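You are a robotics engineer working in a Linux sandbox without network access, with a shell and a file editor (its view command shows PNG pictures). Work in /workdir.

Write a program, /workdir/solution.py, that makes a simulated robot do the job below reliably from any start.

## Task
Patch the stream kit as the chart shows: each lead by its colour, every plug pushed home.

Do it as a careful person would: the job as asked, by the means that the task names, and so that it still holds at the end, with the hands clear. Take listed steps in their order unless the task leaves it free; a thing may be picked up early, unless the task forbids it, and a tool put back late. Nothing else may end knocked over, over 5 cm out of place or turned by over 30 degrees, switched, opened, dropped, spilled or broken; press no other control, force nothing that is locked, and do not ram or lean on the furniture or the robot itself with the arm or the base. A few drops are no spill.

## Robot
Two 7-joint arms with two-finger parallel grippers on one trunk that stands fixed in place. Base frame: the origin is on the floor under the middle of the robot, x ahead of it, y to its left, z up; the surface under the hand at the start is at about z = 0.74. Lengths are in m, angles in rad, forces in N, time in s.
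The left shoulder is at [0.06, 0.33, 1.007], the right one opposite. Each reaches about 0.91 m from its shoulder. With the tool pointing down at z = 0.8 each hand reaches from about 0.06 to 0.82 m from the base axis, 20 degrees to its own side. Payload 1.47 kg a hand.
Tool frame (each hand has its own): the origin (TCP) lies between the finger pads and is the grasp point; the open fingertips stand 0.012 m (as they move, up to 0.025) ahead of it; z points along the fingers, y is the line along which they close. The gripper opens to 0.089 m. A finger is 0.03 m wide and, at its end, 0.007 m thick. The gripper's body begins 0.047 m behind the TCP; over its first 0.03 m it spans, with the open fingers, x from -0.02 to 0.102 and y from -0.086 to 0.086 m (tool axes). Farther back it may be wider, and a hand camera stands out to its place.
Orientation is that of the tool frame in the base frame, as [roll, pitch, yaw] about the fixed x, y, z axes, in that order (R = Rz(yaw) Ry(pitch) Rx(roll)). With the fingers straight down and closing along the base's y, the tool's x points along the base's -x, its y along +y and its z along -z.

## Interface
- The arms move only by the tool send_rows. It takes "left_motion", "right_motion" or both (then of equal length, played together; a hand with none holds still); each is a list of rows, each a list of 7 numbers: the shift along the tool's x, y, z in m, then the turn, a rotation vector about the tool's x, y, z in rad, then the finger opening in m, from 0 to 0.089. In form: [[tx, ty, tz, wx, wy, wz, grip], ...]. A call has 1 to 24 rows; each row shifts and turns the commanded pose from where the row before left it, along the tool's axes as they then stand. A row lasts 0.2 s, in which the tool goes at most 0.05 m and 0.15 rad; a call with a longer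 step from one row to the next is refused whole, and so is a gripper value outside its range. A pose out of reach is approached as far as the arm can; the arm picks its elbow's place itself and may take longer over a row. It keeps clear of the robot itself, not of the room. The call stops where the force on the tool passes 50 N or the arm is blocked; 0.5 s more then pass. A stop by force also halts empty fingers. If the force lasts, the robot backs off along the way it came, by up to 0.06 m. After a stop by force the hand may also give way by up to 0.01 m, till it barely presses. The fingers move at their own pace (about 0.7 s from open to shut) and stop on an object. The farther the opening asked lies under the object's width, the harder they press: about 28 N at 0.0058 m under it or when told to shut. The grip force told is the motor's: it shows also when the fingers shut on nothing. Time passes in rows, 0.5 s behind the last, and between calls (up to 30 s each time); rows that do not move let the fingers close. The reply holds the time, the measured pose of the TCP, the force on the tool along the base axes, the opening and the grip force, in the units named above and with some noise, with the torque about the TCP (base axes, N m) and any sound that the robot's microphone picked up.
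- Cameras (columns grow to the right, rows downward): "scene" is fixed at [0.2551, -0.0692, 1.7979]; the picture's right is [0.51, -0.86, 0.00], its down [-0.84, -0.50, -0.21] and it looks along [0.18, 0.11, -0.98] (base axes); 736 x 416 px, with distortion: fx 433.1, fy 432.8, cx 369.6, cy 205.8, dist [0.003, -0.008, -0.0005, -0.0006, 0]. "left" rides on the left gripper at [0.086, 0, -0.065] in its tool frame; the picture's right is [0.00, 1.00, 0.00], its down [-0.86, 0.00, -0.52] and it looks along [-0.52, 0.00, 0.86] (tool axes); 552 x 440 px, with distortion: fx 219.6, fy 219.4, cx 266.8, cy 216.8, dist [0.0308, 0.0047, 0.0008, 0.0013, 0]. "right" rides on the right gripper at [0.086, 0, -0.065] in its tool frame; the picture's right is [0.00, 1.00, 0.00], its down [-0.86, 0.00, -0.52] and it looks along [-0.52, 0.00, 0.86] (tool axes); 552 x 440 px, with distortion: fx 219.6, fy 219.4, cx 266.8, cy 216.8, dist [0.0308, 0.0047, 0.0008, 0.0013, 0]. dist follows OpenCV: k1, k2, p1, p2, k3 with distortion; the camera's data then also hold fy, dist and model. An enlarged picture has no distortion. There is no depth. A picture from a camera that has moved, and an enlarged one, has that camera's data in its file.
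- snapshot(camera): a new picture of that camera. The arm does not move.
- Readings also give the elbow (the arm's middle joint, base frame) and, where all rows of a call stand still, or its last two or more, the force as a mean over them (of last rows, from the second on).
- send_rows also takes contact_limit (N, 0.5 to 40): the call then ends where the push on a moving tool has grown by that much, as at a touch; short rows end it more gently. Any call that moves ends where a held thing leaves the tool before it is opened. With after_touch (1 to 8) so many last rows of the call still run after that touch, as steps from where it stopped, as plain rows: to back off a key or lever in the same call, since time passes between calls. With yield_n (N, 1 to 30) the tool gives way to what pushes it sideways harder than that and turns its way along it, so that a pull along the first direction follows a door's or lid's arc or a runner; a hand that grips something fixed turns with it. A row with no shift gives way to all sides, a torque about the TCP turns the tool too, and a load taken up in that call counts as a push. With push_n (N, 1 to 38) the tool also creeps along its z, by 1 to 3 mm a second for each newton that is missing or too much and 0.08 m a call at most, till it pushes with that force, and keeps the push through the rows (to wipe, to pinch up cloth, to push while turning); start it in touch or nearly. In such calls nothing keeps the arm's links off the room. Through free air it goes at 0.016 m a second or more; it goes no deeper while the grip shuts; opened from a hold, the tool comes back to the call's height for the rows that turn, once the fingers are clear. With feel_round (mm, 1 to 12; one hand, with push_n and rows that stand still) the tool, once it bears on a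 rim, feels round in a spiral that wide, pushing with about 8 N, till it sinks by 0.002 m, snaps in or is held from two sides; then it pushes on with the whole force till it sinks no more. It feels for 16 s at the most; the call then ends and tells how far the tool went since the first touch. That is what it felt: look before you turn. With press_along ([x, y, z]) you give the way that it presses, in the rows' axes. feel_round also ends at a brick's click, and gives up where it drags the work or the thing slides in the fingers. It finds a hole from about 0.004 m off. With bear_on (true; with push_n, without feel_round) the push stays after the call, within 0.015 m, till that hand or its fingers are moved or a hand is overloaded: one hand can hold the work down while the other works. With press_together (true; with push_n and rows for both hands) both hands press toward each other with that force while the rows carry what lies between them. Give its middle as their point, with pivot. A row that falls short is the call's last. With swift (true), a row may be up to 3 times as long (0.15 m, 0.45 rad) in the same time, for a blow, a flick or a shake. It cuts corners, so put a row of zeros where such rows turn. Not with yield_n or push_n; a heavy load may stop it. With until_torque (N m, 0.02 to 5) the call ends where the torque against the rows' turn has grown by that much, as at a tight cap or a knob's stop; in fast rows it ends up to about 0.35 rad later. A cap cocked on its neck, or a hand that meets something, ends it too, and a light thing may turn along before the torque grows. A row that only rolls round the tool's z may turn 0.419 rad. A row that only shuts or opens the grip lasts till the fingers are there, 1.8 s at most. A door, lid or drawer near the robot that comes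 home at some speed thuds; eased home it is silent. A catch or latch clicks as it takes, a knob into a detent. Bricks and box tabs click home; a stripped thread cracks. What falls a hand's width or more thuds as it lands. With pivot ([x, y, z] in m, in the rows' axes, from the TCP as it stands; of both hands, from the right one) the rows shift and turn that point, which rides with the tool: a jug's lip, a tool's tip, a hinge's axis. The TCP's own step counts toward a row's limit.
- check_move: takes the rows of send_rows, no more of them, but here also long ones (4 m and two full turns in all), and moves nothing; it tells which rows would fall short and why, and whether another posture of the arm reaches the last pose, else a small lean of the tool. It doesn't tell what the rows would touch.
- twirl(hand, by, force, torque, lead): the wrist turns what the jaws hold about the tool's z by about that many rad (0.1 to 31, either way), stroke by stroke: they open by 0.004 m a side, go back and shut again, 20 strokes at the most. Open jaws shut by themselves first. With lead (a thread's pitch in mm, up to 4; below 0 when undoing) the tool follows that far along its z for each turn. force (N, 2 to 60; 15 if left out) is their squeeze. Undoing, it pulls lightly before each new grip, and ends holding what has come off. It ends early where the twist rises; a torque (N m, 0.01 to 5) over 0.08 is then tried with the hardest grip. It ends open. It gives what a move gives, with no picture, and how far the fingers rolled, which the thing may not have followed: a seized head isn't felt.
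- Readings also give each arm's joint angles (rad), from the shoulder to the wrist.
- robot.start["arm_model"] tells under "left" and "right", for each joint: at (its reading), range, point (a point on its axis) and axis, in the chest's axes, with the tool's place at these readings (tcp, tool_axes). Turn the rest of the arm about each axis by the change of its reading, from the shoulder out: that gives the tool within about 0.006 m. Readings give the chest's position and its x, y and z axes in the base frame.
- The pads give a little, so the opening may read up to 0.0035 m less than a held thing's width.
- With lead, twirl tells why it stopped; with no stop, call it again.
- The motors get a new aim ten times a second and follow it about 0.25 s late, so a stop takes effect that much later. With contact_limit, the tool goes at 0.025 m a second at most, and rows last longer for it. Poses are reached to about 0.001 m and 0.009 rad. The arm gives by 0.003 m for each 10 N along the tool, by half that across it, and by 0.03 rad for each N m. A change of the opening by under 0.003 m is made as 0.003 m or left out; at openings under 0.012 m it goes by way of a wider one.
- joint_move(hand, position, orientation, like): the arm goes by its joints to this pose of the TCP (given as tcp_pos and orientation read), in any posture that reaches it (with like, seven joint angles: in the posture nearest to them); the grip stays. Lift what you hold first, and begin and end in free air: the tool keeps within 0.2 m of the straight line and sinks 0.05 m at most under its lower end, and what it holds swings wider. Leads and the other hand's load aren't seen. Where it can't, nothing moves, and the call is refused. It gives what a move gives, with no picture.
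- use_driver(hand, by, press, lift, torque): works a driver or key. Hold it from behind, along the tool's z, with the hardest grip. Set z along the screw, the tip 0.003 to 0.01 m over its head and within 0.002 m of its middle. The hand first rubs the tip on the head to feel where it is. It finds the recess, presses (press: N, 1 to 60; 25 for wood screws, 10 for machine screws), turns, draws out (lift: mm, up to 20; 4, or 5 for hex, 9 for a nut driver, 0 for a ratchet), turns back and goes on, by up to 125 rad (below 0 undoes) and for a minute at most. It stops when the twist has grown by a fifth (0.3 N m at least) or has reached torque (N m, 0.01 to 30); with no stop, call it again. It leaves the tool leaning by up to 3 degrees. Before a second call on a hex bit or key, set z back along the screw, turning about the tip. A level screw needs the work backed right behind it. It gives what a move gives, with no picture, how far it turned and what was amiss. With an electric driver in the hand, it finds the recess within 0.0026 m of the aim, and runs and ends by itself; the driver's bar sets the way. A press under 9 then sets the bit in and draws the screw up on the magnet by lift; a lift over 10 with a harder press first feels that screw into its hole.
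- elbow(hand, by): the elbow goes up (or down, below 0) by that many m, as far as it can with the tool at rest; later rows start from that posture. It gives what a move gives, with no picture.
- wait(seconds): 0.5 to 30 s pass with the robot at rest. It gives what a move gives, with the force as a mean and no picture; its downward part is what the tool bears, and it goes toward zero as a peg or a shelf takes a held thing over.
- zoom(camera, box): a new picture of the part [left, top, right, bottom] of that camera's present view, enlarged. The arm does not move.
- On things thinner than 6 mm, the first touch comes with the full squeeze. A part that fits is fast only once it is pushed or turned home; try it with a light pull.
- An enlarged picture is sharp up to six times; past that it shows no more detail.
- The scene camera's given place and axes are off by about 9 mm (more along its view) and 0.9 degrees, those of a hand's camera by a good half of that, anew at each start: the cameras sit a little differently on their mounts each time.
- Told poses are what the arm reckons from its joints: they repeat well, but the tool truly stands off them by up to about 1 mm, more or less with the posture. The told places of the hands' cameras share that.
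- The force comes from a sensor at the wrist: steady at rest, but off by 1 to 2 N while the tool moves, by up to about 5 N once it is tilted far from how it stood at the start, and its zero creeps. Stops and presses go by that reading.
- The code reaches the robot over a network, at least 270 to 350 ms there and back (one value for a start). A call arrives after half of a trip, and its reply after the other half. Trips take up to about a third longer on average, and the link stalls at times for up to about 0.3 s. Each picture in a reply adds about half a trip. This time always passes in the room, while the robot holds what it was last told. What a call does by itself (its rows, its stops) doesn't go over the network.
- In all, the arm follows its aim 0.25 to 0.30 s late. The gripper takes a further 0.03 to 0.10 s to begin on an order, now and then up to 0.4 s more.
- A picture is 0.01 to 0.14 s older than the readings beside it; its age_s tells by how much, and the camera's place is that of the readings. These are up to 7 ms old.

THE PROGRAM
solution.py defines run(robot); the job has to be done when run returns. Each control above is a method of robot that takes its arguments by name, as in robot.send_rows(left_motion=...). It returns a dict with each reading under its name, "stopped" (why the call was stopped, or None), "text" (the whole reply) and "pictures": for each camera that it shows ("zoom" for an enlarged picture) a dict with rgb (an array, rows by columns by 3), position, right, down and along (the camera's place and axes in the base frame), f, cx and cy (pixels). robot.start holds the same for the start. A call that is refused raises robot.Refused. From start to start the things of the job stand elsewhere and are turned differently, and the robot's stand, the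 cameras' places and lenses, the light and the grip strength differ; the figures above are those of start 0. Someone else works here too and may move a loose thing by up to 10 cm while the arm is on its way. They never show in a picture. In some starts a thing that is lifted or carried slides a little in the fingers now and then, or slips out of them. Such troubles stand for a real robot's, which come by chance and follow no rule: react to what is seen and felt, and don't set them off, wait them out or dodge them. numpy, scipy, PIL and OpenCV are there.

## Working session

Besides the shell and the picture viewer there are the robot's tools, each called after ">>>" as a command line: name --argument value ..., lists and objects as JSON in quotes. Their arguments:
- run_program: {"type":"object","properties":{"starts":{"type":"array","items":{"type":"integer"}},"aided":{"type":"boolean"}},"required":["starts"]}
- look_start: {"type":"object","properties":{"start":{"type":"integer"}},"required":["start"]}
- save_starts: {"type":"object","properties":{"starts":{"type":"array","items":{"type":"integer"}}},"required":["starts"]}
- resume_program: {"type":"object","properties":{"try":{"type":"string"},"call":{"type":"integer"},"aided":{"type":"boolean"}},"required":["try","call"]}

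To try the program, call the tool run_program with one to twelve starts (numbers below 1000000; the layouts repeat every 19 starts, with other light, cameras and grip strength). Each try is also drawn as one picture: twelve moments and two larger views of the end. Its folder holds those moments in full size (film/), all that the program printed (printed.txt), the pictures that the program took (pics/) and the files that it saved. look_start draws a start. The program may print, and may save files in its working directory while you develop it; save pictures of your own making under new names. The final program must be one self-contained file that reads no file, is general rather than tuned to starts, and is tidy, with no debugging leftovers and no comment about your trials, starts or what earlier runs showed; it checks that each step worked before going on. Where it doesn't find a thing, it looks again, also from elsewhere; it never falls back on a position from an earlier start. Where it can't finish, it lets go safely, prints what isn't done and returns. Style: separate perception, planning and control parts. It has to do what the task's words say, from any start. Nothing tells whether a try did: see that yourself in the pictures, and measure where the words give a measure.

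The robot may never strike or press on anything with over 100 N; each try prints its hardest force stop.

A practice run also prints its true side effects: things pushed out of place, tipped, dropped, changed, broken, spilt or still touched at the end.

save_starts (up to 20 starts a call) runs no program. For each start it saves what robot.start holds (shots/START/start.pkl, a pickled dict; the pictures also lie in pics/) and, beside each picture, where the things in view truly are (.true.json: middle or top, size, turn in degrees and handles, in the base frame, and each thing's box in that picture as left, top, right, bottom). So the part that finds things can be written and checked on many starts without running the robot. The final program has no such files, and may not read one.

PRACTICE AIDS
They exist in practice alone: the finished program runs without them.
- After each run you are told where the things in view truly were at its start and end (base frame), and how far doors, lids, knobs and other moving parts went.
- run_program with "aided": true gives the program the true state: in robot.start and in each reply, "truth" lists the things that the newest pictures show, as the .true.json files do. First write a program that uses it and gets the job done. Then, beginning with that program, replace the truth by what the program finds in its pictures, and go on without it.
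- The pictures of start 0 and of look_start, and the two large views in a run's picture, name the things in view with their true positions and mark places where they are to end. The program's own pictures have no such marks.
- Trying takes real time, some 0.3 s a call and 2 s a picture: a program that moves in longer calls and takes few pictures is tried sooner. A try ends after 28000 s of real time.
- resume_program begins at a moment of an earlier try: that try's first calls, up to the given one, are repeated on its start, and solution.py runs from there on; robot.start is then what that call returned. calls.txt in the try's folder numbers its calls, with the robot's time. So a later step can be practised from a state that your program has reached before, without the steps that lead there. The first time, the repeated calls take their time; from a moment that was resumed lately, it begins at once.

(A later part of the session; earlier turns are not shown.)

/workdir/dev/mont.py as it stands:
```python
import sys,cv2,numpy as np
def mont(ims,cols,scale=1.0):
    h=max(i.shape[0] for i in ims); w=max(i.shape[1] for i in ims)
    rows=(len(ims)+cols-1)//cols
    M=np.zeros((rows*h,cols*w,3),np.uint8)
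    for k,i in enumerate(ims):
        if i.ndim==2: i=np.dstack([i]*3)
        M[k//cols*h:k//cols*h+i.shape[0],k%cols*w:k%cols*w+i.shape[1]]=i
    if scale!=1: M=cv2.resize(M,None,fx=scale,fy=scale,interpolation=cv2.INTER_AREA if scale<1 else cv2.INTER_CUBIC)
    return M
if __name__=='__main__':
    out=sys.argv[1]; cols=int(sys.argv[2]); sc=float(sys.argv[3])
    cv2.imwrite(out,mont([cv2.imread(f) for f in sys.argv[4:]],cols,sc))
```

```bash
cd /workdir; sed -n 330,660p src/5_ctrl.py; cat dev/build.sh dev/sub.py dev/log.sh
```

```text
            plug = fit_plug([view], arm.kit, grasp.plug, 4 * MM, 0.01 * MM, 0.12)
            say('   relook', round(plug.score, 2), 'moved', (plug.middle - grasp.plug.middle) / MM, round((azimuth_of(plug.axis) - azimuth_of(grasp.plug.axis)) / DEG, 1))  #D
            note('relook', view=view, plug=plug, grasp=grasp, kit=arm.kit)  #D
            if plug.score < 0.6 * grasp.plug.score or np.linalg.norm(plug.middle - grasp.plug.middle) > 12 * MM:
                raise Setback("the plug no longer lies where it was seen")
            grasp = grasp.following(plug)
        arm.move(grasp.entry.shifted(17 * MM * UP), limit=8)
        if not arm.move(grasp.entry, limit=4):
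            if arm.pose.p[2] - grasp.entry.p[2] > 3 * MM:
                raise Setback("a finger landed on something")
            grasp = replace(grasp, shut=grasp.shut.shifted((arm.pose.p[2] + 0.7 * MM - grasp.shut.p[2]) * UP))
        arm.move(grasp.shut, opening=0)
        if abs(arm.width - grasp.width) > 2 * MM:
            arm.grip(0)
        if not -3.5 * MM < arm.width - grasp.width < (7 if grasp.plug.shape.keyed else 3.5) * MM:
            raise Setback("the fingers did not close on the plug")
        return replace(grasp, shut=arm.pose)

    def take(self, arm, grasp):
        """Close the fingers as planned; gives the grasp as it was made."""
        self.tried.append(grasp.spot)
        try:
            return self.descend(arm, grasp)
        except Setback:
            self.let_go(arm, grasp.opening)
            raise

    def let_go(self, arm, opening):
        arm.grip(opening)
        self.rise(arm)

    def lay(self, arm, grasp, place):
        """Lay what the hand holds down at the place or, if it is held up on the way, where it came from."""
        *way, down = laying_way(arm.pose, grasp, place, self.bench(arm))
        if not arm.draw(*way, limit=6):
            say('   lay stopped')  #D
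            place, down = grasp.plug, grasp.shut
            arm.draw(down.shifted((arm.pose.p[2] - down.p[2]) * UP), limit=6)
        arm.draw(down, limit=4)
        note('laid', view=arm.look(place.middle, 300, above_fingers=False), grasp=grasp, place=place)  #D
        self.let_go(arm, arm.width + 13 * MM)
        self.last_seen[place.colour] = [place.middle]
        return place

    def put_aside(self, arm, grasp):
        """Lay a plug that did not go in down again, in front of where the hand is now."""
        if not arm.holds_plug:
            self.let_go(arm, TRAVEL_OPENING)
            return grasp.plug
        x, y, _ = arm.kit.local(arm.pose.p)
        places = [lying_at(grasp.plug.colour, arm.kit, -0.12, y + dy, 90 * DEG) for dy in (0, 0.06, -0.06) if x > -0.05]
        handy = (place for place in places if arm.reaches(*laying_way(arm.pose, grasp, place, self.bench(arm))))
        return self.lay(arm, grasp, next(handy, grasp.plug))

    # ---- Plugging in ----

    def shot(self, arm, held):
        """A picture of the plug in the fingers, with the hand's pose."""
        arm.check_hold()
        view = arm.look(arm.pose.place(held.at(22 * MM)), 175, above_fingers=False)
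        note('held', stage='', view=view, held=held, hand=arm.pose, kit=arm.kit)  #D
        return view, arm.pose

    def see_held(self, shots, guess):
        """The plug as it lies in the fingers now, and whether a keyed nose is wide."""
        held, wide = measure_held(shots, guess)
        say('   held', round(held.score, 2), wide, 'dtip', ((held.tip - guess.tip) / MM).round(1), 'dang', round(np.degrees(np.arcsin(held.axis[0]) - np.arcsin(guess.axis[0])), 1))  #D
        if held.score < 0.35 or held.axis @ guess.axis < np.cos(22 * DEG):
            raise Setback("the plug lies askew in the fingers")
        return held, wide

    def nose_wide(self, name):
        """As last seen; else as is usual, for a lead's loose end rolls over when the other one goes in."""
        return self.noses.get(name, any(other in self.filled for other in PATCH_CHART[self.colour_for[name]]))

    def carry(self, arm, held, name):
        """Bring the held plug, turned upright, to just before its socket; gives the hand's heading there."""
        options = []
        for cost, heading, way in routes(arm.pose, held, name, self.bench(arm), self.nose_wide(name)):
            room = arm.chain.follow(along(way, 0.1, 0.45), arm.joints[None])
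            options.append((cost + min(strain(room)[0], 3), heading, way))
        for cost, heading, way in sorted(options, key=lambda option: option[0]):
            if arm.reaches(*way[1:]):
                say('   carry', round(heading / DEG), round(cost, 2))  #D
                if not arm.move(*way[1:-1], limit=9):
                    raise Setback("the plug was held up on its way")
                return heading
        raise Setback("the arm cannot bring the plug to its socket like this")

    def sight(self, arm, guess, heading, name):
        """Bring the plug over its socket; gives the plug in the fingers and the socket, as seen on the way."""
        socket = arm.kit.socket(name)
        shots, views = [self.shot(arm, guess)], [arm.look(socket, 100, above_fingers=False)]
        arm.draw(upright(guess, heading, socket + 22 * MM * UP), upright(guess, heading, socket + 12 * MM * UP), limit=7)
        shots.append(self.shot(arm, guess))
        held, _ = self.see_held(shots, guess)
        socket, seen = pinpoint(views + [shots[-1][0]], name, socket)
        say('   socket off', (socket - arm.kit.socket(name)) / MM, seen)  #D
        return held, socket

    def touch(self, arm, held, heading, spot, rest):
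        """Set the tip down lightly at this spot on the devices' top; gives how far below the spot it gets."""
        def depth():
            return spot[2] - arm.pose.place(held.tip)[2]

        arm.draw(upright(held, heading, spot + 5 * MM * UP), limit=6)
        arm.move(upright(held, heading, spot - 7 * MM * UP), limit=4, step=3 * MM)
        if depth() < 6 * MM:
            arm.press(5, rest)
        say('   tip', ((arm.pose.place(held.tip) - spot) / MM).round(1), (arm.force - rest).round(1))  #D
        arm.check_hold()
        return depth()

    def enter(self, arm, held, heading, socket, rest):
        """Feel for the socket's mouth with the tip; gives the plug in the fingers as it went in, or None.

        A keyed nose sinks only a little, so the top is touched first. That also tells how far from the
        camera the tip is. A plug that misses has most likely swung in the fingers.
        """
        if held.shape.keyed:
            sunk = self.touch(arm, held, heading, socket - 15 * MM * arm.kit.R[:, 0], rest)
            ray = unit(held.tip - arm.mount.p)
            if abs(sunk) < 3.5 * MM:
                held = replace(held, rear=held.rear - sunk * ray / (ray @ held.axis))
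            arm.shift(6 * MM * UP)
        for swing, aside in PROBES:
            trial = held.pivoted(np.array([0, swing, 0]), PINCH)
            spot = socket + aside * level(heading + 90 * DEG)
            if self.touch(arm, trial, heading, spot, rest) > (2.2 if held.shape.keyed else 5) * MM:
                say('   entered', round(swing / DEG), aside)  #D
                return trial
            arm.shift(6 * MM * UP)
        return None

    def press_home(self, arm, name, rest, most, lowest):
        """Push ever harder, and at last rock the plug, until it snaps in; then take the load off again.

        A hand that gets below the lowest height has slid along the plug.
        """
        def rocking(angle):
            pivot = arm.pose.local(arm.kit.socket(name) - 5 * MM * UP)
            return {"turns": rocking_turns(angle), "pivot": pivot.tolist()}

        def pushes():
            for force in range(13, most + 1, 5):
                for _ in range(8):
                    before = arm.pose.p[2]
                    yield force, {}
                    if before - arm.pose.p[2] < 1.2 * MM:
                        break
                if force >= 28:
                    yield force - 5, rocking(2 * DEG)
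            yield most, rocking(4 * DEG)

        arm.snapped = False
        for force, options in pushes():
            going = arm.press(force, rest, **options)
            say('   push', force, len(options), arm.force - rest, round((arm.pose.p[2] - lowest) / MM, 1), arm.snapped)  #D
            if not going or arm.snapped or arm.pose.p[2] < lowest:
                break
        if arm.snapped:
            self.snapped.add(name)
        for _ in range(2):
            arm.press(2, rest)

    def push_in(self, arm, held, heading, socket, name, rest):
        """Push the entered plug home. False if that failed and the plug has been lifted again."""
        home = upright(held, heading, socket - home_depth(held.shape) * UP).p[2]
        self.press_home(arm, name, rest, 33, home - 4 * MM)
        note('athome', socket=socket, name=name, snapped=arm.snapped)  #D
        if arm.snapped or -2 * MM < arm.pose.p[2] - home < 6 * MM:
            return True
        return not arm.draw(upright(held, heading, socket + 12 * MM * UP), limit=8)

    def plug_in(self, arm, grasp, name):
        """Bring the grasped plug to the socket and push it in."""
        arm.draw(*self.bench(arm).way_up(arm.pose, grasp.width, 0.06), limit=8)
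        if arm.width > 2 * GRIP_RADIUS + 2 * MM:
            raise Setback("the plug lies askew in the fingers")
        guess = grasp.held
        held, self.noses[name] = self.see_held([self.shot(arm, guess)], guess)
        if np.linalg.norm(held.tip - guess.tip) > 5 * MM:
            guess = held.centred()
        heading = self.carry(arm, guess, name)
        for _ in range(2):
            held, socket = self.sight(arm, guess, heading, name)
            rest = arm.force
            held = self.enter(arm, held, heading, socket, rest)
            if held is not None and self.push_in(arm, held, heading, socket, name, rest):
                return
            arm.draw(upright(guess, heading, socket + arm.kit.R @ BEFORE_SOCKET), limit=7)
        raise Setback("the plug did not go into the socket")

    def withdraw(self, arm, name):
        """Leave the plug in the socket, and see how it stands."""
        arm.grip(RELEASE_OPENING)
        arm.move(backed_off(arm.pose), limit=8)
        self.judge(arm, name, arm.look(arm.kit.socket(name) + 20 * MM * UP, 140, above_fingers=False))
        arm.shift(0.05 * UP + 0.02 * level(azimuth_of(arm.pose.R[:, 0])), limit=6)
        self.rise(arm)

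    def judge(self, arm, name, view):
        """Note what the picture shows of this socket's plug."""
        socket = arm.kit.socket(name)
        plug = standing_plug(view, socket, self.colour_for[name])
        note('judge', view=view, kit=arm.kit, name=name, plug=plug)  #D
        self.filled.pop(name, None)
        self.home.discard(name)
        if plug is not None:
            self.filled[name] = plug
            say('   JUDGE', name, round(plug.score, 2), round((plug.at(GRIP_LENGTH)[2] - socket[2]) / MM, 1))  #D
            if plug.at(GRIP_LENGTH)[2] - socket[2] < (3.5 if name in self.snapped else 1.2) * MM:
                self.home.add(name)
            else:
                self.snapped.discard(name)

    def carry_out(self, arm, plan, name):
        """Take the plug and put it into the socket, or lay it down; gives it where it then lies, if it does."""
        grasp = self.take(arm, plan.grasp)
        if plan.place is not None:
            return self.lay(arm, grasp, plan.place)
        try:
            self.plug_in(arm, grasp, name)
        except Setback as setback:
            print(f"{name}: {setback}")
            say('SETBACK', setback)  #D
            return self.put_aside(arm, grasp)
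        self.withdraw(arm, name)
        return None

    def serve(self, name):
        """Find a plug of the right colour and carry out the best plan for it that an arm accepts."""
        colour = self.colour_for[name]
        chains = {side: arm.chain for side, arm in self.arms.items()}
        for survey, plugs in islice(self.search(colour), 2):
            if name in self.filled:
                return self.inspect(name)
            first = first_end(plugs, self.first_ends.get(colour))
            postures = {side: arm.joints for side, arm in self.arms.items()}
            planner = Planner(survey, Bench(survey.kit, self.filled), name, chains, postures)
            for plan in planner.plans(plugs, first, self.nose_wide(name), self.tried)[:8]:
                say('PLAN', plan.side, 'lay' if plan.place else 'plug', 'first' if first is plan.plug else 'only' if first is None else 'OUTER', plan.plug.middle, 'width', plan.grasp.width, 'slack', plan.grasp.slack, 'open', round(plan.grasp.opening, 3), 'angle', round(np.degrees(np.arcsin(plan.grasp.held.axis[0]))), 'cost', round(plan.grasp.cost, 2), round(plan.cost, 2), plan.posture.round(2), plan.place and plan.place.middle)  #D
                arm, entry = self.use(plan.side), plan.grasp.entry
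                if self.travel(arm, entry.shifted(APPROACH), plan.posture) and arm.reaches(entry, *plan.way):
                    laid = self.carry_out(arm, plan, name)
                    if first is not None:
                        self.first_ends[colour] = (laid if laid and plan.plug is first else first).middle
                    return None
        raise Setback("no plug could be taken")

    def finish(self, name):
        """Push a plug that stands in its socket home, with the fingertips on its rear shoulder."""
        plug = self.filled[name]
        bench = Bench(self.arms[self.active].kit, set(self.filled) - {name})
        for side in sorted(self.arms, key=lambda side: abs(self.arms[side].chain.shoulder[1] - plug.rear[1])):
            for pose in cap_poses(plug, bench):
                arm, beside = self.use(side), pose.shifted(-10 * MM * UP)
                if self.travel(arm, backed_off(beside).shifted(0.1 * UP)) and arm.reaches(backed_off(beside), beside):
                    arm.move(backed_off(beside), opening=CAP_OPENING, limit=8)
                    arm.move(beside, pose.shifted(3 * MM * UP), limit=8)
                    arm.grip(9.5 * MM)
                    self.press_home(arm, name, arm.force, 38, pose.p[2] - 0.04)
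                    return self.withdraw(arm, name)
        raise Setback("the plug could not be reached")

    def inspect(self, name):
        """Look at a socket from the front, and from other sides where that shows no plug that is home."""
        socket = self.arms[self.active].kit.socket(name)
        arm = self.looker(socket)
        for back, side in ((0, 38), (30, 25), (-28, 28)):
            view = self.look_from(arm, socket + 15 * MM * UP, back, side, 0.29, width=120)
            if view is not None:
                self.judge(arm, name, view)
            if name in self.home:
                return

    def complete(self, name):
        """Work at one socket till its plug is home; give up for now when the same thing goes wrong thrice."""
        setbacks = []
        for _ in range(8):
            if name in self.home or any(setbacks.count(reason) > 2 for reason in setbacks):
                return
            say('=====', name)  #D
            try:
                self.finish(name) if name in self.filled else self.serve(name)
            except Setback as setback:
                setbacks.append(str(setback))
                print(f"{name}: {setback}")
                say('SETBACK', setback)  #D

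    def patch(self):
        self.prepare()
        for _ in range(3):
            for name in self.order:
                self.complete(name)
            for name in reversed(self.order):
                self.inspect(name)
            if len(self.home) == len(self.order):
                return

    def stand_back(self):
        """Leave the hand that was at work empty and clear of the kit, as far as that goes without force."""
        arm = self.arms[self.active or "right"]
        try:
            if arm.kit is not None:
                self.let_go(arm, max(TRAVEL_OPENING, arm.opening))
            self.park(arm)
        except Caught as trouble:
            print(f"The hand stays where it is: {trouble}.")


def run(robot):
    robot = Proxy(robot)  #D
    patcher = Patcher(robot)
    try:
        patcher.patch()
    except (Setback, Caught) as trouble:
        print(f"Stopped: {trouble}.")
    patcher.stand_back()
    missing = [name for name in patcher.order if name not in patcher.home]
    print(f"Not done: no plug is home in {', '.join(missing)}." if missing else "All ten plugs are home.")
#!/bin/bash
cd /workdir
if [ "$1" = final ]; then cat src/[1-9]_*.py | grep -v '#D$' > solution.py; else cat src/[1-9]_*.py > solution.py; fi
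cat src/[1-9]_*.py > dev/sol.py
python3 -c "import ast;ast.parse(open('/workdir/solution.py').read())" && wc -l solution.py
def sub(path, old, new):
    s=open(path).read()
    assert s.count(old)==1,(path,old,s.count(old))
    open(path,'w').write(s.replace(old,new))
def between(path, first, last, new):
    """replace from `first` up to (not including) `last`"""
    s=open(path).read()
    assert s.count(first)==1,(first,s.count(first))
    i=s.index(first); j=s.index(last,i+1) if last else len(s)
    open(path,'w').write(s[:i]+new+s[j:])
A,S,H,P,C=[f'/workdir/src/{n}.py' for n in ('1_head','2_see','3_hold','4_plan','5_ctrl')]
#!/bin/bash
# usage: log.sh run_start [from] [to]
grep -v '         \. [sj]' /workdir/runs/$1/dbg.txt | grep -v '      socket' | grep -v '      fit' | grep -v '   push' | grep -v '      standing' | sed 's/^\[ */[/' | awk -v a=${2:-0} -v b=${3:-99999} '{n=substr($1,2)+0; if(n>=a && n<=b) print}' | cut -c1-${W:-200}
```

```bash
cd /workdir; cat dev/seats.py; python3 dev/seats.py 24 2>&1 | tail -40; ls runs | tail -15
```

```text
import sys; sys.path.insert(0,'/workdir/dev')
from rd import *
for r in sys.argv[1:]:
    hist={}
    for x in notes(r,'judge'):
        s=x['kit'].socket(x['name'])
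        ts=[t for t in x['truth'] or [] if t['name'].endswith(' plug') and np.linalg.norm(np.array(t['centre'])[:2]-s[:2])<0.006]
        if ts: hist.setdefault(x['name'],[]).append(round((ts[0]['centre'][2]-(0.7985 if x['name'].endswith('NET') else 0.79))*1000,1))
    print(r,' '.join(f"{k.split()[0][:3]}{k.split()[-1][:3]}:{v[0]}/{v[-1]}" for k,v in hist.items()))
24 MODNET:0.5/0.5 SCRIN:0.0/0.0 ENCNET:0.5/0.5 ENCIN:0.0/0.0 SWIVIE:0.0/0.0 SWIPGM:0.0/0.0 SWI3:0.0/0.0 SWI2:0.0/0.0 CROOUT:0.0/0.0 STAOUT:0.0/0.0
023_start7
023_start8
023_start9
024_start0
024_start10
024_start11
024_start12
024_start13
024_start14
024_start15
024_start16
024_start17
024_start18
024_start2
024_start4
```

```bash
cd /workdir; cat dev/dbg.py; cat dev/rd.py; cat dev/widths.py
```

```text
import pickle, numpy as np, cv2, time, io, dataclasses, traceback
np.set_printoptions(precision=4, suppress=True, linewidth=200)
STATE=dict(n=0,t=0.0,truth=None,pic=0)
_log=None; _txt=None
def _plain(x):
    c=type(x).__name__
    if c=='View':
        return dict(_='View',n=x.n,told=_plain(x.told),camera=_plain(x.camera),f=x.f,centre=x.centre)
    if c=='Survey':
        return dict(_='Survey',views=_plain(x.views),plugs=_plain(x.plugs),cords=x.cords)
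    if c=='Arm': return x.side
    if dataclasses.is_dataclass(x) and not isinstance(x,type):
        return dict(_=c,**{f.name:_plain(getattr(x,f.name)) for f in dataclasses.fields(x)})
    if isinstance(x,(list,tuple)): return [_plain(i) for i in x]
    if isinstance(x,dict): return {k:_plain(v) for k,v in x.items()}
    return x
def note(tag,**kw):
    if _log is not None:
        pickle.dump(dict(tag=tag,n=STATE['n'],t=STATE['t'],truth=STATE['truth'],**_plain(kw)),_log); _log.flush()
QUIET=[True]
def say(*a):
    if _txt is not None:
        print(f"[{STATE['n']:3d} {STATE['t']:6.1f}]",*a,file=_txt); _txt.flush()
    elif not QUIET[0]: print(*a)
class Proxy:
    def __init__(s,robot):
        global _log,_txt
        s._r=robot; s.start=robot.start; s.Refused=robot.Refused
        _log=open('notes.pkl','wb'); _txt=open('dbg.txt','w')
        note('start',start={k:v for k,v in robot.start.items() if k!='pictures'})
    def __getattr__(s,name):
        f=getattr(s._r,name)
        def call(**kw):
            STATE['n']+=1
            try: rep=f(**kw)
            except s._r.Refused as e:
                say('   refused',name,e); STATE['n']-=1; raise
            STATE['t']=rep.get('t',STATE['t'])
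            if rep.get('pictures') : STATE['truth']=rep.get('truth')
            for p in rep.get('pictures',{}).values(): p['n']=STATE['n']
            if name in('send_rows','joint_move'): pickle.dump(dict(tag='call',n=STATE['n'],name=name,kw=kw,rep={k:v for k,v in rep.items() if k not in('pictures','truth','text')}),_log)
            if name in('send_rows','joint_move'):
                h=kw.get('hand') or ('left' if 'left_motion' in kw else 'right')
                extra=[l for l in rep['text'].split('\n') if not l.startswith(('left_','right_','chest','t:','left joints','right joints'))]
                say('         .',name[:5],h[0],rep[h+'_tcp_pos'],'F',rep[h+'_ft_force'],'w',rep[h+'_width'],'q',np.round(rep[h+'_joint angles'],2).tolist(),[e[:110] for e in extra] or '')
            elif name=='check_move' and 'every row' not in rep['text']: say('         . check',rep['text'][:300])
            return rep
        return call
import pickle,sys,glob,cv2,numpy as np,os
sys.path.insert(0,'/workdir/dev')
import sol
from sol import *
from mont import mont
def rundir(r):
    r=str(r)
    if '.' in r:
        a,b=r.split('.'); return f'/workdir/runs/{int(a):03d}_start{b}'
    return glob.glob(f'/workdir/runs/{int(r):03d}_*')[0]
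import functools
@functools.lru_cache(None)
def picmap(d):
    ns=[int(l.split()[0]) for l in open(d+'/calls.txt') if l.split()[-1]=='zoom']
    fs=sorted(glob.glob(d+'/pics/*_zoom.png'),key=lambda f:int(os.path.basename(f).split('_')[0]))
    assert len(ns)==len(fs),(len(ns),len(fs))
    for k in [int(l[1:].split()[0]) for l in open(d+'/dbg.txt') if 'REFUSED' in l]: ns=[n+(n>=k) for n in ns]
    return dict(zip(ns,fs))
def _obj(x,d):
    if isinstance(x,list): return [_obj(i,d) for i in x]
    if isinstance(x,dict):
        c=x.get('_'); f={k:_obj(v,d) for k,v in x.items() if k!='_'}
        if c=='View':
            v=View.__new__(View); v.__dict__.update(f); v._insides={}; v.path=picmap(d)[x['n']]; return v
        if c=='Survey':
            s=Survey.__new__(Survey); s.__dict__.update(f); return s
        if c and hasattr(sol,c):
            o=getattr(sol,c).__new__(getattr(sol,c)); o.__dict__.update(f); return o
        return f
    return x
def _ga(self,name):
    if name=='rgb':
        self.rgb=np.ascontiguousarray(cv2.imread(self.path)[:,:,::-1]); return self.rgb
View.__getattr__=_ga
def notes(r,tag=None):
    d=rundir(r); out=[]
    with open(d+'/notes.pkl','rb') as f:
        while True:
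            try: x=pickle.load(f)
            except EOFError: break
            if tag is None or x['tag'] in tag.split(): out.append(_obj(x,d))
    return out
def bgr(v,text='',gain=1):
    im=np.ascontiguousarray(v.rgb[:,:,::-1]).copy()
    if gain!=1: im=(255*(im/255.)**(1/gain)).astype(np.uint8)
    cv2.putText(im,f'{v.n} {text}',(5,18),0,0.6,(255,255,255),2); cv2.putText(im,f'{v.n} {text}',(5,18),0,0.6,(0,0,0),1)
    return im
def save(name,ims,cols=3,scale=1): cv2.imwrite(f'/workdir/v/{name}.png',mont(ims,cols,scale))
def draw_plug(im,v,p,col=(255,255,255)):
    a,b,c=v.project(np.array([p.rear,p.at(0.03),p.tip]))[0]
    cv2.line(im,tuple(a.astype(int)),tuple(c.astype(int)),col,1); cv2.circle(im,tuple(a.astype(int)),3,col,1); cv2.circle(im,tuple(b.astype(int)),2,(0,0,0),1)
import sys; sys.path.insert(0,'/workdir/dev')
from rd import *
import collections
hist=collections.Counter(); odd=[]
for r in sys.argv[1:]:
    calls=notes(r,'call'); 
    for x in notes(r,'held'):
        if x['held'].carried_by(x['hand']).axis[2]<-0.9: continue
        c=[c for c in calls if c['n']<x['n']][-1]; side='left' if 'left_motion' in c['kw'] else 'right'
        w=round(c['rep'][side+'_width']*1000,1); hist[w]+=1
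        if w>15.5: odd.append((r,x['n'],x['held'].colour,w))
print(sorted(hist.items())); print(odd)
```

```bash
cd /workdir; R="24.0 24.2 24.4 24.10 24.11 24.12 24.13 24.14 24.15 24.16 24.17 24.18"; python3 dev/seats.py $R 2>&1 | tail -40; python3 dev/widths.py $R
```

```text
24.0 MODNET:0.5/0.5 SCRIN:0.0/0.0 ENCNET:0.5/0.5 ENCIN:0.0/0.0 SWIVIE:0.0/0.0 SWIPGM:0.0/0.0 SWI3:0.0/0.0 SWI2:0.0/0.0 CROOUT:0.0/0.0 STAOUT:0.0/0.0
24.2 MODNET:0.5/0.5 SCRIN:0.0/0.0 ENCNET:0.5/0.5 ENCIN:0.0/0.0 SWIVIE:1.0/1.0 SWIPGM:0.0/0.0 SWI3:0.0/0.0 SWI2:0.0/0.0 CROOUT:0.0/0.0 STAOUT:0.0/0.0
24.4 MODNET:0.5/0.5 SCRIN:1.0/1.0 ENCNET:0.5/0.5 ENCIN:0.0/0.0 SWIVIE:0.0/0.0 SWIPGM:0.0/0.0 SWI3:1.0/1.0 SWI2:0.0/0.0 STAOUT:0.0/0.0 CROOUT:5.0/0.0
24.10 MODNET:0.5/0.5 SCRIN:0.0/0.0 ENCNET:0.5/0.5 ENCIN:0.0/0.0 SWIVIE:0.0/0.0 SWIPGM:0.0/0.0 SWI3:0.0/0.0 SWI2:0.0/0.0 CROOUT:0.0/0.0 STAOUT:0.0/0.0
24.11 MODNET:0.5/0.5 SCRIN:0.0/0.0 ENCNET:1.5/1.5 ENCIN:0.0/0.0 SWIVIE:0.0/0.0 SWIPGM:0.0/0.0 SWI3:0.0/0.0 SWI2:0.0/0.0 CROOUT:0.0/0.0 STAOUT:3.0/0.0
24.12 MODNET:0.5/0.5 SCRIN:0.0/0.0 ENCNET:0.5/0.5 ENCIN:1.0/1.0 SWIVIE:0.0/0.0 SWIPGM:1.0/1.0 SWI3:0.0/0.0 SWI2:0.0/0.0 CROOUT:0.0/0.0 STAOUT:0.0/0.0
24.13 MODNET:0.5/0.5 SCRIN:4.0/0.0 ENCNET:3.5/0.5 ENCIN:1.0/1.0 SWIVIE:0.0/0.0 SWIPGM:0.0/0.0 SWI3:0.0/0.0 SWI2:1.0/1.0 CROOUT:0.0/0.0 STAOUT:0.0/0.0
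24.14 MODNET:0.5/0.5 SCRIN:0.0/0.0 ENCNET:0.5/0.5 ENCIN:0.0/0.0 SWIVIE:0.0/0.0 SWIPGM:0.0/0.0 SWI3:0.0/0.0 SWI2:0.0/0.0 CROOUT:0.0/0.0 STAOUT:0.0/0.0
24.15 MODNET:0.5/0.5 SCRIN:0.0/0.0 ENCNET:0.5/0.5 ENCIN:0.0/0.0 SWIVIE:0.0/0.0 SWIPGM:0.0/0.0 SWI3:0.0/0.0 CROOUT:0.0/0.0 STAOUT:0.0/0.0 SWI2:8.0/0.0
24.16 MODNET:0.5/0.5 SCRIN:1.0/1.0 ENCNET:0.5/0.5 ENCIN:0.0/0.0 SWIVIE:2.0/2.0 SWIPGM:0.0/0.0 SWI3:0.0/0.0 SWI2:1.0/1.0 CROOUT:0.0/0.0 STAOUT:0.0/0.0
24.17 MODNET:0.5/0.5 SCRIN:0.0/0.0 ENCNET:0.5/0.5 ENCIN:0.0/0.0 SWIVIE:0.0/0.0 SWIPGM:0.0/0.0 SWI3:0.0/0.0 SWI2:0.0/0.0 CROOUT:0.0/0.0 STAOUT:0.0/0.0
24.18 MODNET:1.5/1.5 SCRIN:1.0/1.0 ENCNET:0.5/0.5 ENCIN:0.0/0.0 SWIVIE:0.0/0.0 SWIPGM:0.0/0.0 SWI3:0.0/0.0 SWI2:0.0/0.0 CROOUT:2.0/2.0 STAOUT:0.0/0.0
[(14.7, 35), (14.8, 55), (14.9, 9), (15.0, 8), (15.1, 9), (15.2, 10), (15.3, 4), (15.4, 1), (15.6, 1)]
[('24.15', 380, 'red', 15.6)]
```

```bash
cd /workdir; grep -h "push\|JUDGE\|=====" runs/024_start10/dbg.txt | cut -c1-120 | head -120
```

```text
[ 48   80.0] ===== MODEM NET
[ 82  164.5]    push 13 0 [-4.7  1.8 13. ] 9.4 False
[ 83  166.6]    push 13 0 [-1.3 -0.4 12. ] 9.1 False
[ 84  168.7]    push 18 0 [-3.9  0.  18.3] 8.9 False
[ 85  170.8]    push 23 0 [-4.3  0.6 23.7] 8.4 False
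[ 86  172.9]    push 28 0 [-2.8  0.3 28.4] 7.6 False
[ 87  176.8]    push 23 2 [ 1.  -0.3 17.6] 3.2 True
[ 92  185.6]    JUDGE MODEM NET 0.95 0.6
[ 94  192.9] ===== SCREEN IN
[123  260.5]    push 13 0 [-4.1 -0.4 11.4] 13.7 False
[124  262.6]    push 13 0 [-3.4  0.3 11.1] 11.2 False
[125  264.7]    push 13 0 [-1.9 -0.4 11.2] 8.4 False
[126  266.8]    push 13 0 [ 0.1 -0.7 13.1] 7.4 False
[127  269.0]    push 18 0 [-1.5 -0.3 18.4] 3.1 True
[132  277.4]    JUDGE SCREEN IN 0.9 -0.7
[134  284.9] ===== ENCODER NET
[167  361.5]    push 13 0 [-5.1 -0.6 12. ] 6.7 False
[168  363.6]    push 13 0 [-1.2  0.2  9. ] 3.7 True
[173  372.4]    JUDGE ENCODER NET 0.94 1.2
[175  379.8] ===== ENCODER IN
[203  447.7]    push 13 0 [-3.3 -0.4 13.4] 15.2 False
[204  449.8]    push 13 0 [-1.1 -0.3 12.6] 14.5 False
[205  452.1]    push 18 0 [-3.2 -1.  19.3] 13.6 False
[206  454.1]    push 23 0 [-0.9 -1.2 19.3] 3.4 True
[211  463.0]    JUDGE ENCODER IN 0.89 -0.1
[213  470.8] ===== SWITCHER VIEW
[244  532.8]    push 13 0 [-2.6 -1.4 11.4] 13.1 False
[245  534.9]    push 13 0 [-2.  -1.  11.3] 9.2 False
[246  537.0]    push 13 0 [ 0.4 -0.5 11.1] 5.9 False
[247  539.1]    push 13 0 [-2.1 -0.9 15.4] 3.6 True
[252  547.4]    JUDGE SWITCHER VIEW 0.91 -0.6
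[254  555.0] ===== SWITCHER PGM
[281  613.0]    push 13 0 [-2.8 -1.7 12.1] 15.5 False
[282  615.1]    push 13 0 [-1.2 -1.2 14.5] 15.1 False
[283  617.2]    push 18 0 [-2.3 -1.6 18.8] 14.2 False
[284  619.3]    push 23 0 [-0.5 -0.2 15.8] 3.9 True
[289  628.1]    JUDGE SWITCHER PGM 0.9 -0.4
[291  635.6] ===== SWITCHER IN 3
[320  707.5]    push 13 0 [-3.8  2.5 13.2] 15.5 False
[321  709.6]    push 13 0 [-3.2  1.7 14. ] 14.4 False
[322  711.8]    push 18 0 [-2.1  0.8 17.8] 13.8 False
[323  713.9]    push 23 0 [-4.6  3.4 24.5] 13.1 False
[324  716.0]    push 28 0 [-3.   1.5 26.5] 1.8 True
[329  724.9]    JUDGE SWITCHER IN 3 0.84 -0.6
[331  732.4] ===== SWITCHER IN 2
[352  786.8] ===== SWITCHER IN 2
[387  862.5]    push 13 0 [-2.5  2.7 12.7] 12.8 False
[388  864.7]    push 13 0 [-2.   0.1 13.7] 11.4 False
[389  866.7]    push 13 0 [-0.3  0.4 13.7] 10.4 False
[390  868.9]    push 18 0 [-0.8  0.2 14. ] 2.3 True
[395  877.2]    JUDGE SWITCHER IN 2 0.91 -0.6
[397  884.7] ===== CROWD CAM OUT
[424  941.5]    push 13 0 [-3.2 -0.6 11.9] 14.4 False
[425  943.6]    push 13 0 [-4.3 -0.6 15.2] 13.5 False
[426  945.7]    push 18 0 [-3.5 -0.2 18.9] 12.4 False
[427  947.8]    push 23 0 [-1.1 -1.5 18.2] 2.3 True
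[432  956.5]    JUDGE CROWD CAM OUT 0.88 -1.3
[434  964.0] ===== STAGE CAM OUT
[462 1025.0]    push 13 0 [-3.   0.4 12.8] 13.4 False
[463 1027.2]    push 13 0 [-1.3 -0.1 13. ] 12.8 False
[464 1029.4]    push 18 0 [-0.8  0.  14.2] 6.7 False
[465 1031.5]    push 18 0 [-2.7  0.2 19.7] 2.5 True
[470 1039.8]    JUDGE STAGE CAM OUT 0.91 -0.5
[474 1051.1]    JUDGE STAGE CAM OUT 0.72 -1.4
[476 1053.3]    JUDGE CROWD CAM OUT 0.73 -1.3
[478 1055.9]    JUDGE SWITCHER IN 2 0.86 -1.8
[480 1057.8]    JUDGE SWITCHER IN 3 0.86 -2.4
[482 1059.9]    JUDGE SWITCHER PGM 0.86 -1.9
[485 1065.8]    JUDGE SWITCHER VIEW 0.79 -1.4
[487 1067.9]    JUDGE ENCODER IN 0.78 -0.5
[489 1069.8]    JUDGE ENCODER NET 0.87 -0.1
[491 1071.8]    JUDGE SCREEN IN 0.86 -1.8
[493 1074.0]    JUDGE MODEM NET 0.78 -0.8
```

```bash
cd /workdir; grep -h "push\|JUDGE\|=====" runs/024_start16/dbg.txt | cut -c1-120 | head -90; grep -n "snap" runs/024_start16/dbg.txt | cut -c1-260
```

```text
[ 54   77.6] ===== MODEM NET
[ 92  172.8]    push 13 0 [-4.6 -0.7 12.5] 9.4 False
[ 93  174.8]    push 13 0 [-2.7  0.  14.3] 9.3 False
[ 94  177.0]    push 18 0 [-1.7 -1.4 18.1] 9.3 False
[ 95  179.1]    push 23 0 [-3.9 -0.5 22.6] 9.2 False
[ 96  181.2]    push 28 0 [-2.1 -1.4 28. ] 9.1 False
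[ 97  185.2]    push 23 2 [ 1.6 -2.2 22.9] 3.5 True
[102  193.7]    JUDGE MODEM NET 0.95 0.4
[104  201.0] ===== SCREEN IN
[132  266.6]    push 13 0 [-3.7  0.3 10.2] 15.2 False
[133  268.7]    push 13 0 [-2.1  0.1 12.1] 14.3 False
[134  270.8]    push 18 0 [ 0.2  0.1 11.2] 4.7 True
[139  278.9]    JUDGE SCREEN IN 0.91 0.8
[141  286.0] ===== ENCODER NET
[174  356.9]    push 13 0 [-2.4 -1.7  9.9] 6.0 False
[175  359.0]    push 13 0 [-1.2 -0.7 11.3] 3.7 True
[180  367.0]    JUDGE ENCODER NET 0.96 0.3
[182  374.2] ===== ENCODER IN
[211  441.2]    push 13 0 [-5.5  3.8 11.6] 18.1 False
[212  443.3]    push 13 0 [-2.2  1.2 11. ] 15.4 False
[213  445.3]    push 13 0 [-2.8  1.3 12.5] 14.9 False
[214  447.4]    push 18 0 [-0.8  0.4 12. ] 9.5 False
[215  449.5]    push 18 0 [-2.3  2.  16.8] 3.6 True
[220  458.1]    JUDGE ENCODER IN 0.85 -0.6
[222  465.5] ===== SWITCHER VIEW
[243  515.2] ===== SWITCHER VIEW
[273  577.7]    push 13 0 [-4.1  2.6 12.4] 21.9 False
[274  579.8]    push 13 0 [-2.7  2.5 11.1] 15.9 False
[275  581.9]    push 13 0 [-1.8  1.4 12. ] 14.7 False
[276  584.0]    push 18 0 [ 0.1 -0.1 13.8] 9.7 False
[277  586.0]    push 18 0 [-0.9  0.3 14. ] 4.8 True
[282  594.1]    JUDGE SWITCHER VIEW 0.87 0.6
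[284  601.4] ===== SWITCHER PGM
[306  652.0] ===== SWITCHER PGM
[343  726.6]    push 13 0 [-5.   1.1 12.7] 15.8 False
[344  728.7]    push 13 0 [-2.9  0.2 13.5] 13.9 False
[345  730.8]    push 13 0 [-1.6  0.5 13.1] 13.6 False
[346  732.9]    push 18 0 [ 0.4 -1.1 10.8] 3.4 True
[351  741.0]    JUDGE SWITCHER PGM 0.9 -0.0
[353  748.2] ===== SWITCHER IN 3
[383  823.4]    push 13 0 [-3.7  1.8 10.7] 15.9 False
[384  825.5]    push 13 0 [-3.3  1.9 13.3] 14.8 False
[385  827.6]    push 18 0 [-0.8  0.8 13. ] 6.7 False
[386  829.6]    push 18 0 [-2.3 -0.1 18.9] 3.7 True
[391  838.5]    JUDGE SWITCHER IN 3 0.89 -1.2
[393  845.8] ===== SWITCHER IN 2
[414  896.3] ===== SWITCHER IN 2
[449  967.3]    push 13 0 [-4.2  0.4 12.6] 14.1 False
[450  969.4]    push 13 0 [-1.3  0.3 10.6] 12.1 False
[451  971.5]    push 13 0 [ 0.9 -0.6 10. ] 8.1 False
[452  973.5]    push 13 0 [-0.6  0.8 10.8] 4.6 True
[457  981.7]    JUDGE SWITCHER IN 2 0.9 1.1
[459  988.9] ===== CROWD CAM OUT
[487 1048.2]    push 13 0 [-1.6 -0.4 10.5] 16.2 False
[488 1050.3]    push 13 0 [-2.5 -0.7 12.6] 15.7 False
[489 1052.4]    push 18 0 [-3.  -0.6 17.6] 14.8 False
[490 1054.4]    push 23 0 [-0.6 -0.3 16.4] 8.1 False
[491 1056.5]    push 23 0 [-2.3 -0.5 24. ] 3.9 True
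[496 1064.8]    JUDGE CROWD CAM OUT 0.91 0.1
[498 1072.0] ===== STAGE CAM OUT
[519 1124.0] ===== STAGE CAM OUT
[547 1183.6]    push 13 0 [-1.6 -0.3 10.8] 13.6 False
[548 1185.7]    push 13 0 [-2.5 -0.8 12.8] 13.3 False
[549 1187.8]    push 18 0 [ 0.5 -0.7 12.2] 5.5 False
[550 1189.8]    push 18 0 [-2.6 -0.5 17.9] 2.9 True
[555 1197.9]    JUDGE STAGE CAM OUT 0.9 0.3
[559 1207.6]    JUDGE STAGE CAM OUT 0.78 -0.3
[561 1209.6]    JUDGE CROWD CAM OUT 0.85 -0.7
[563 1212.5]    JUDGE SWITCHER IN 2 0.86 0.4
[565 1214.3]    JUDGE SWITCHER IN 3 0.85 -0.9
[567 1216.3]    JUDGE SWITCHER PGM 0.86 -1.4
[569 1218.0]    JUDGE SWITCHER VIEW 0.86 -0.8
[571 1220.2]    JUDGE ENCODER IN 0.83 -1.1
[573 1222.0]    JUDGE ENCODER NET 0.86 -0.4
[576 1228.1]    JUDGE SCREEN IN 0.76 0.5
[578 1230.0]    JUDGE MODEM NET 0.65 -0.2
148:[ 97  185.2]          . send_ r [0.5108, -0.2624, 0.8183] F [1.9, -2.5, 22.5] w 0.0154 q [0.52, 0.39, -0.09, 2.07, -0.7, 1.11, -0.68] ['heard: snap']
193:[134  270.8]          . send_ r [0.5036, -0.1558, 0.8199] F [0.3, -0.3, 11.1] w 0.0147 q [-1.36, -0.97, 1.87, 2.12, 0.37, 0.84, -1.6] ['heard: snap']
247:[175  359.0]          . send_ r [0.5114, -0.0513, 0.8203] F [-0.8, -1.1, 10.8] w 0.0147 q [0.63, 0.64, 0.12, 1.58, -0.48, 1.32, -0.62] ['heard: snap']
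297:[215  449.5]          . send_ l [0.5101, -0.0087, 0.8197] F [-2.2, 1.8, 16.8] w 0.0147 q [0.83, 0.4, -0.28, 2.08, 1.09, 0.58, 1.33] ['heard: snap']
367:[277  586.0]          . send_ l [0.5105, 0.0923, 0.8177] F [-0.9, 0.3, 14.2] w 0.0147 q [2.14, -0.99, -1.92, 2.34, -0.4, 0.29, 2.0] ['heard: snap']
444:[346  732.9]          . send_ l [0.5107, 0.13, 0.8174] F [0.3, -1.4, 10.7] w 0.0147 q [1.35, 0.73, -1.28, 2.23, 1.55, 1.29, 0.84] ['heard: snap']
494:[386  829.6]          . send_ l [0.5108, 0.209, 0.8202] F [-2.3, -0.4, 18.3] w 0.0147 q [-0.42, 0.24, 0.52, 2.32, 0.71, 0.64, 1.16] ['heard: snap']
568:[452  973.5]          . send_ l [0.511, 0.2499, 0.819] F [-0.9, 0.7, 10.2] w 0.0147 q [-0.6, 0.3, 0.52, 2.28, 0.86, 0.81, 0.89] ['heard: snap']
617:[491 1056.5]          . send_ l [0.5112, 0.4043, 0.8204] F [-2.2, -0.5, 23.5] w 0.0147 q [-0.92, 0.35, 0.58, 2.16, 0.42, 0.88, 1.0] ['heard: snap']
682:[550 1189.8]          . send_ l [0.5108, 0.5368, 0.8179] F [-2.7, -1.1, 17.8] w 0.0147 q [-0.99, 0.65, 0.36, 1.72, 0.43, 1.3, 0.78] ['heard: snap']
```

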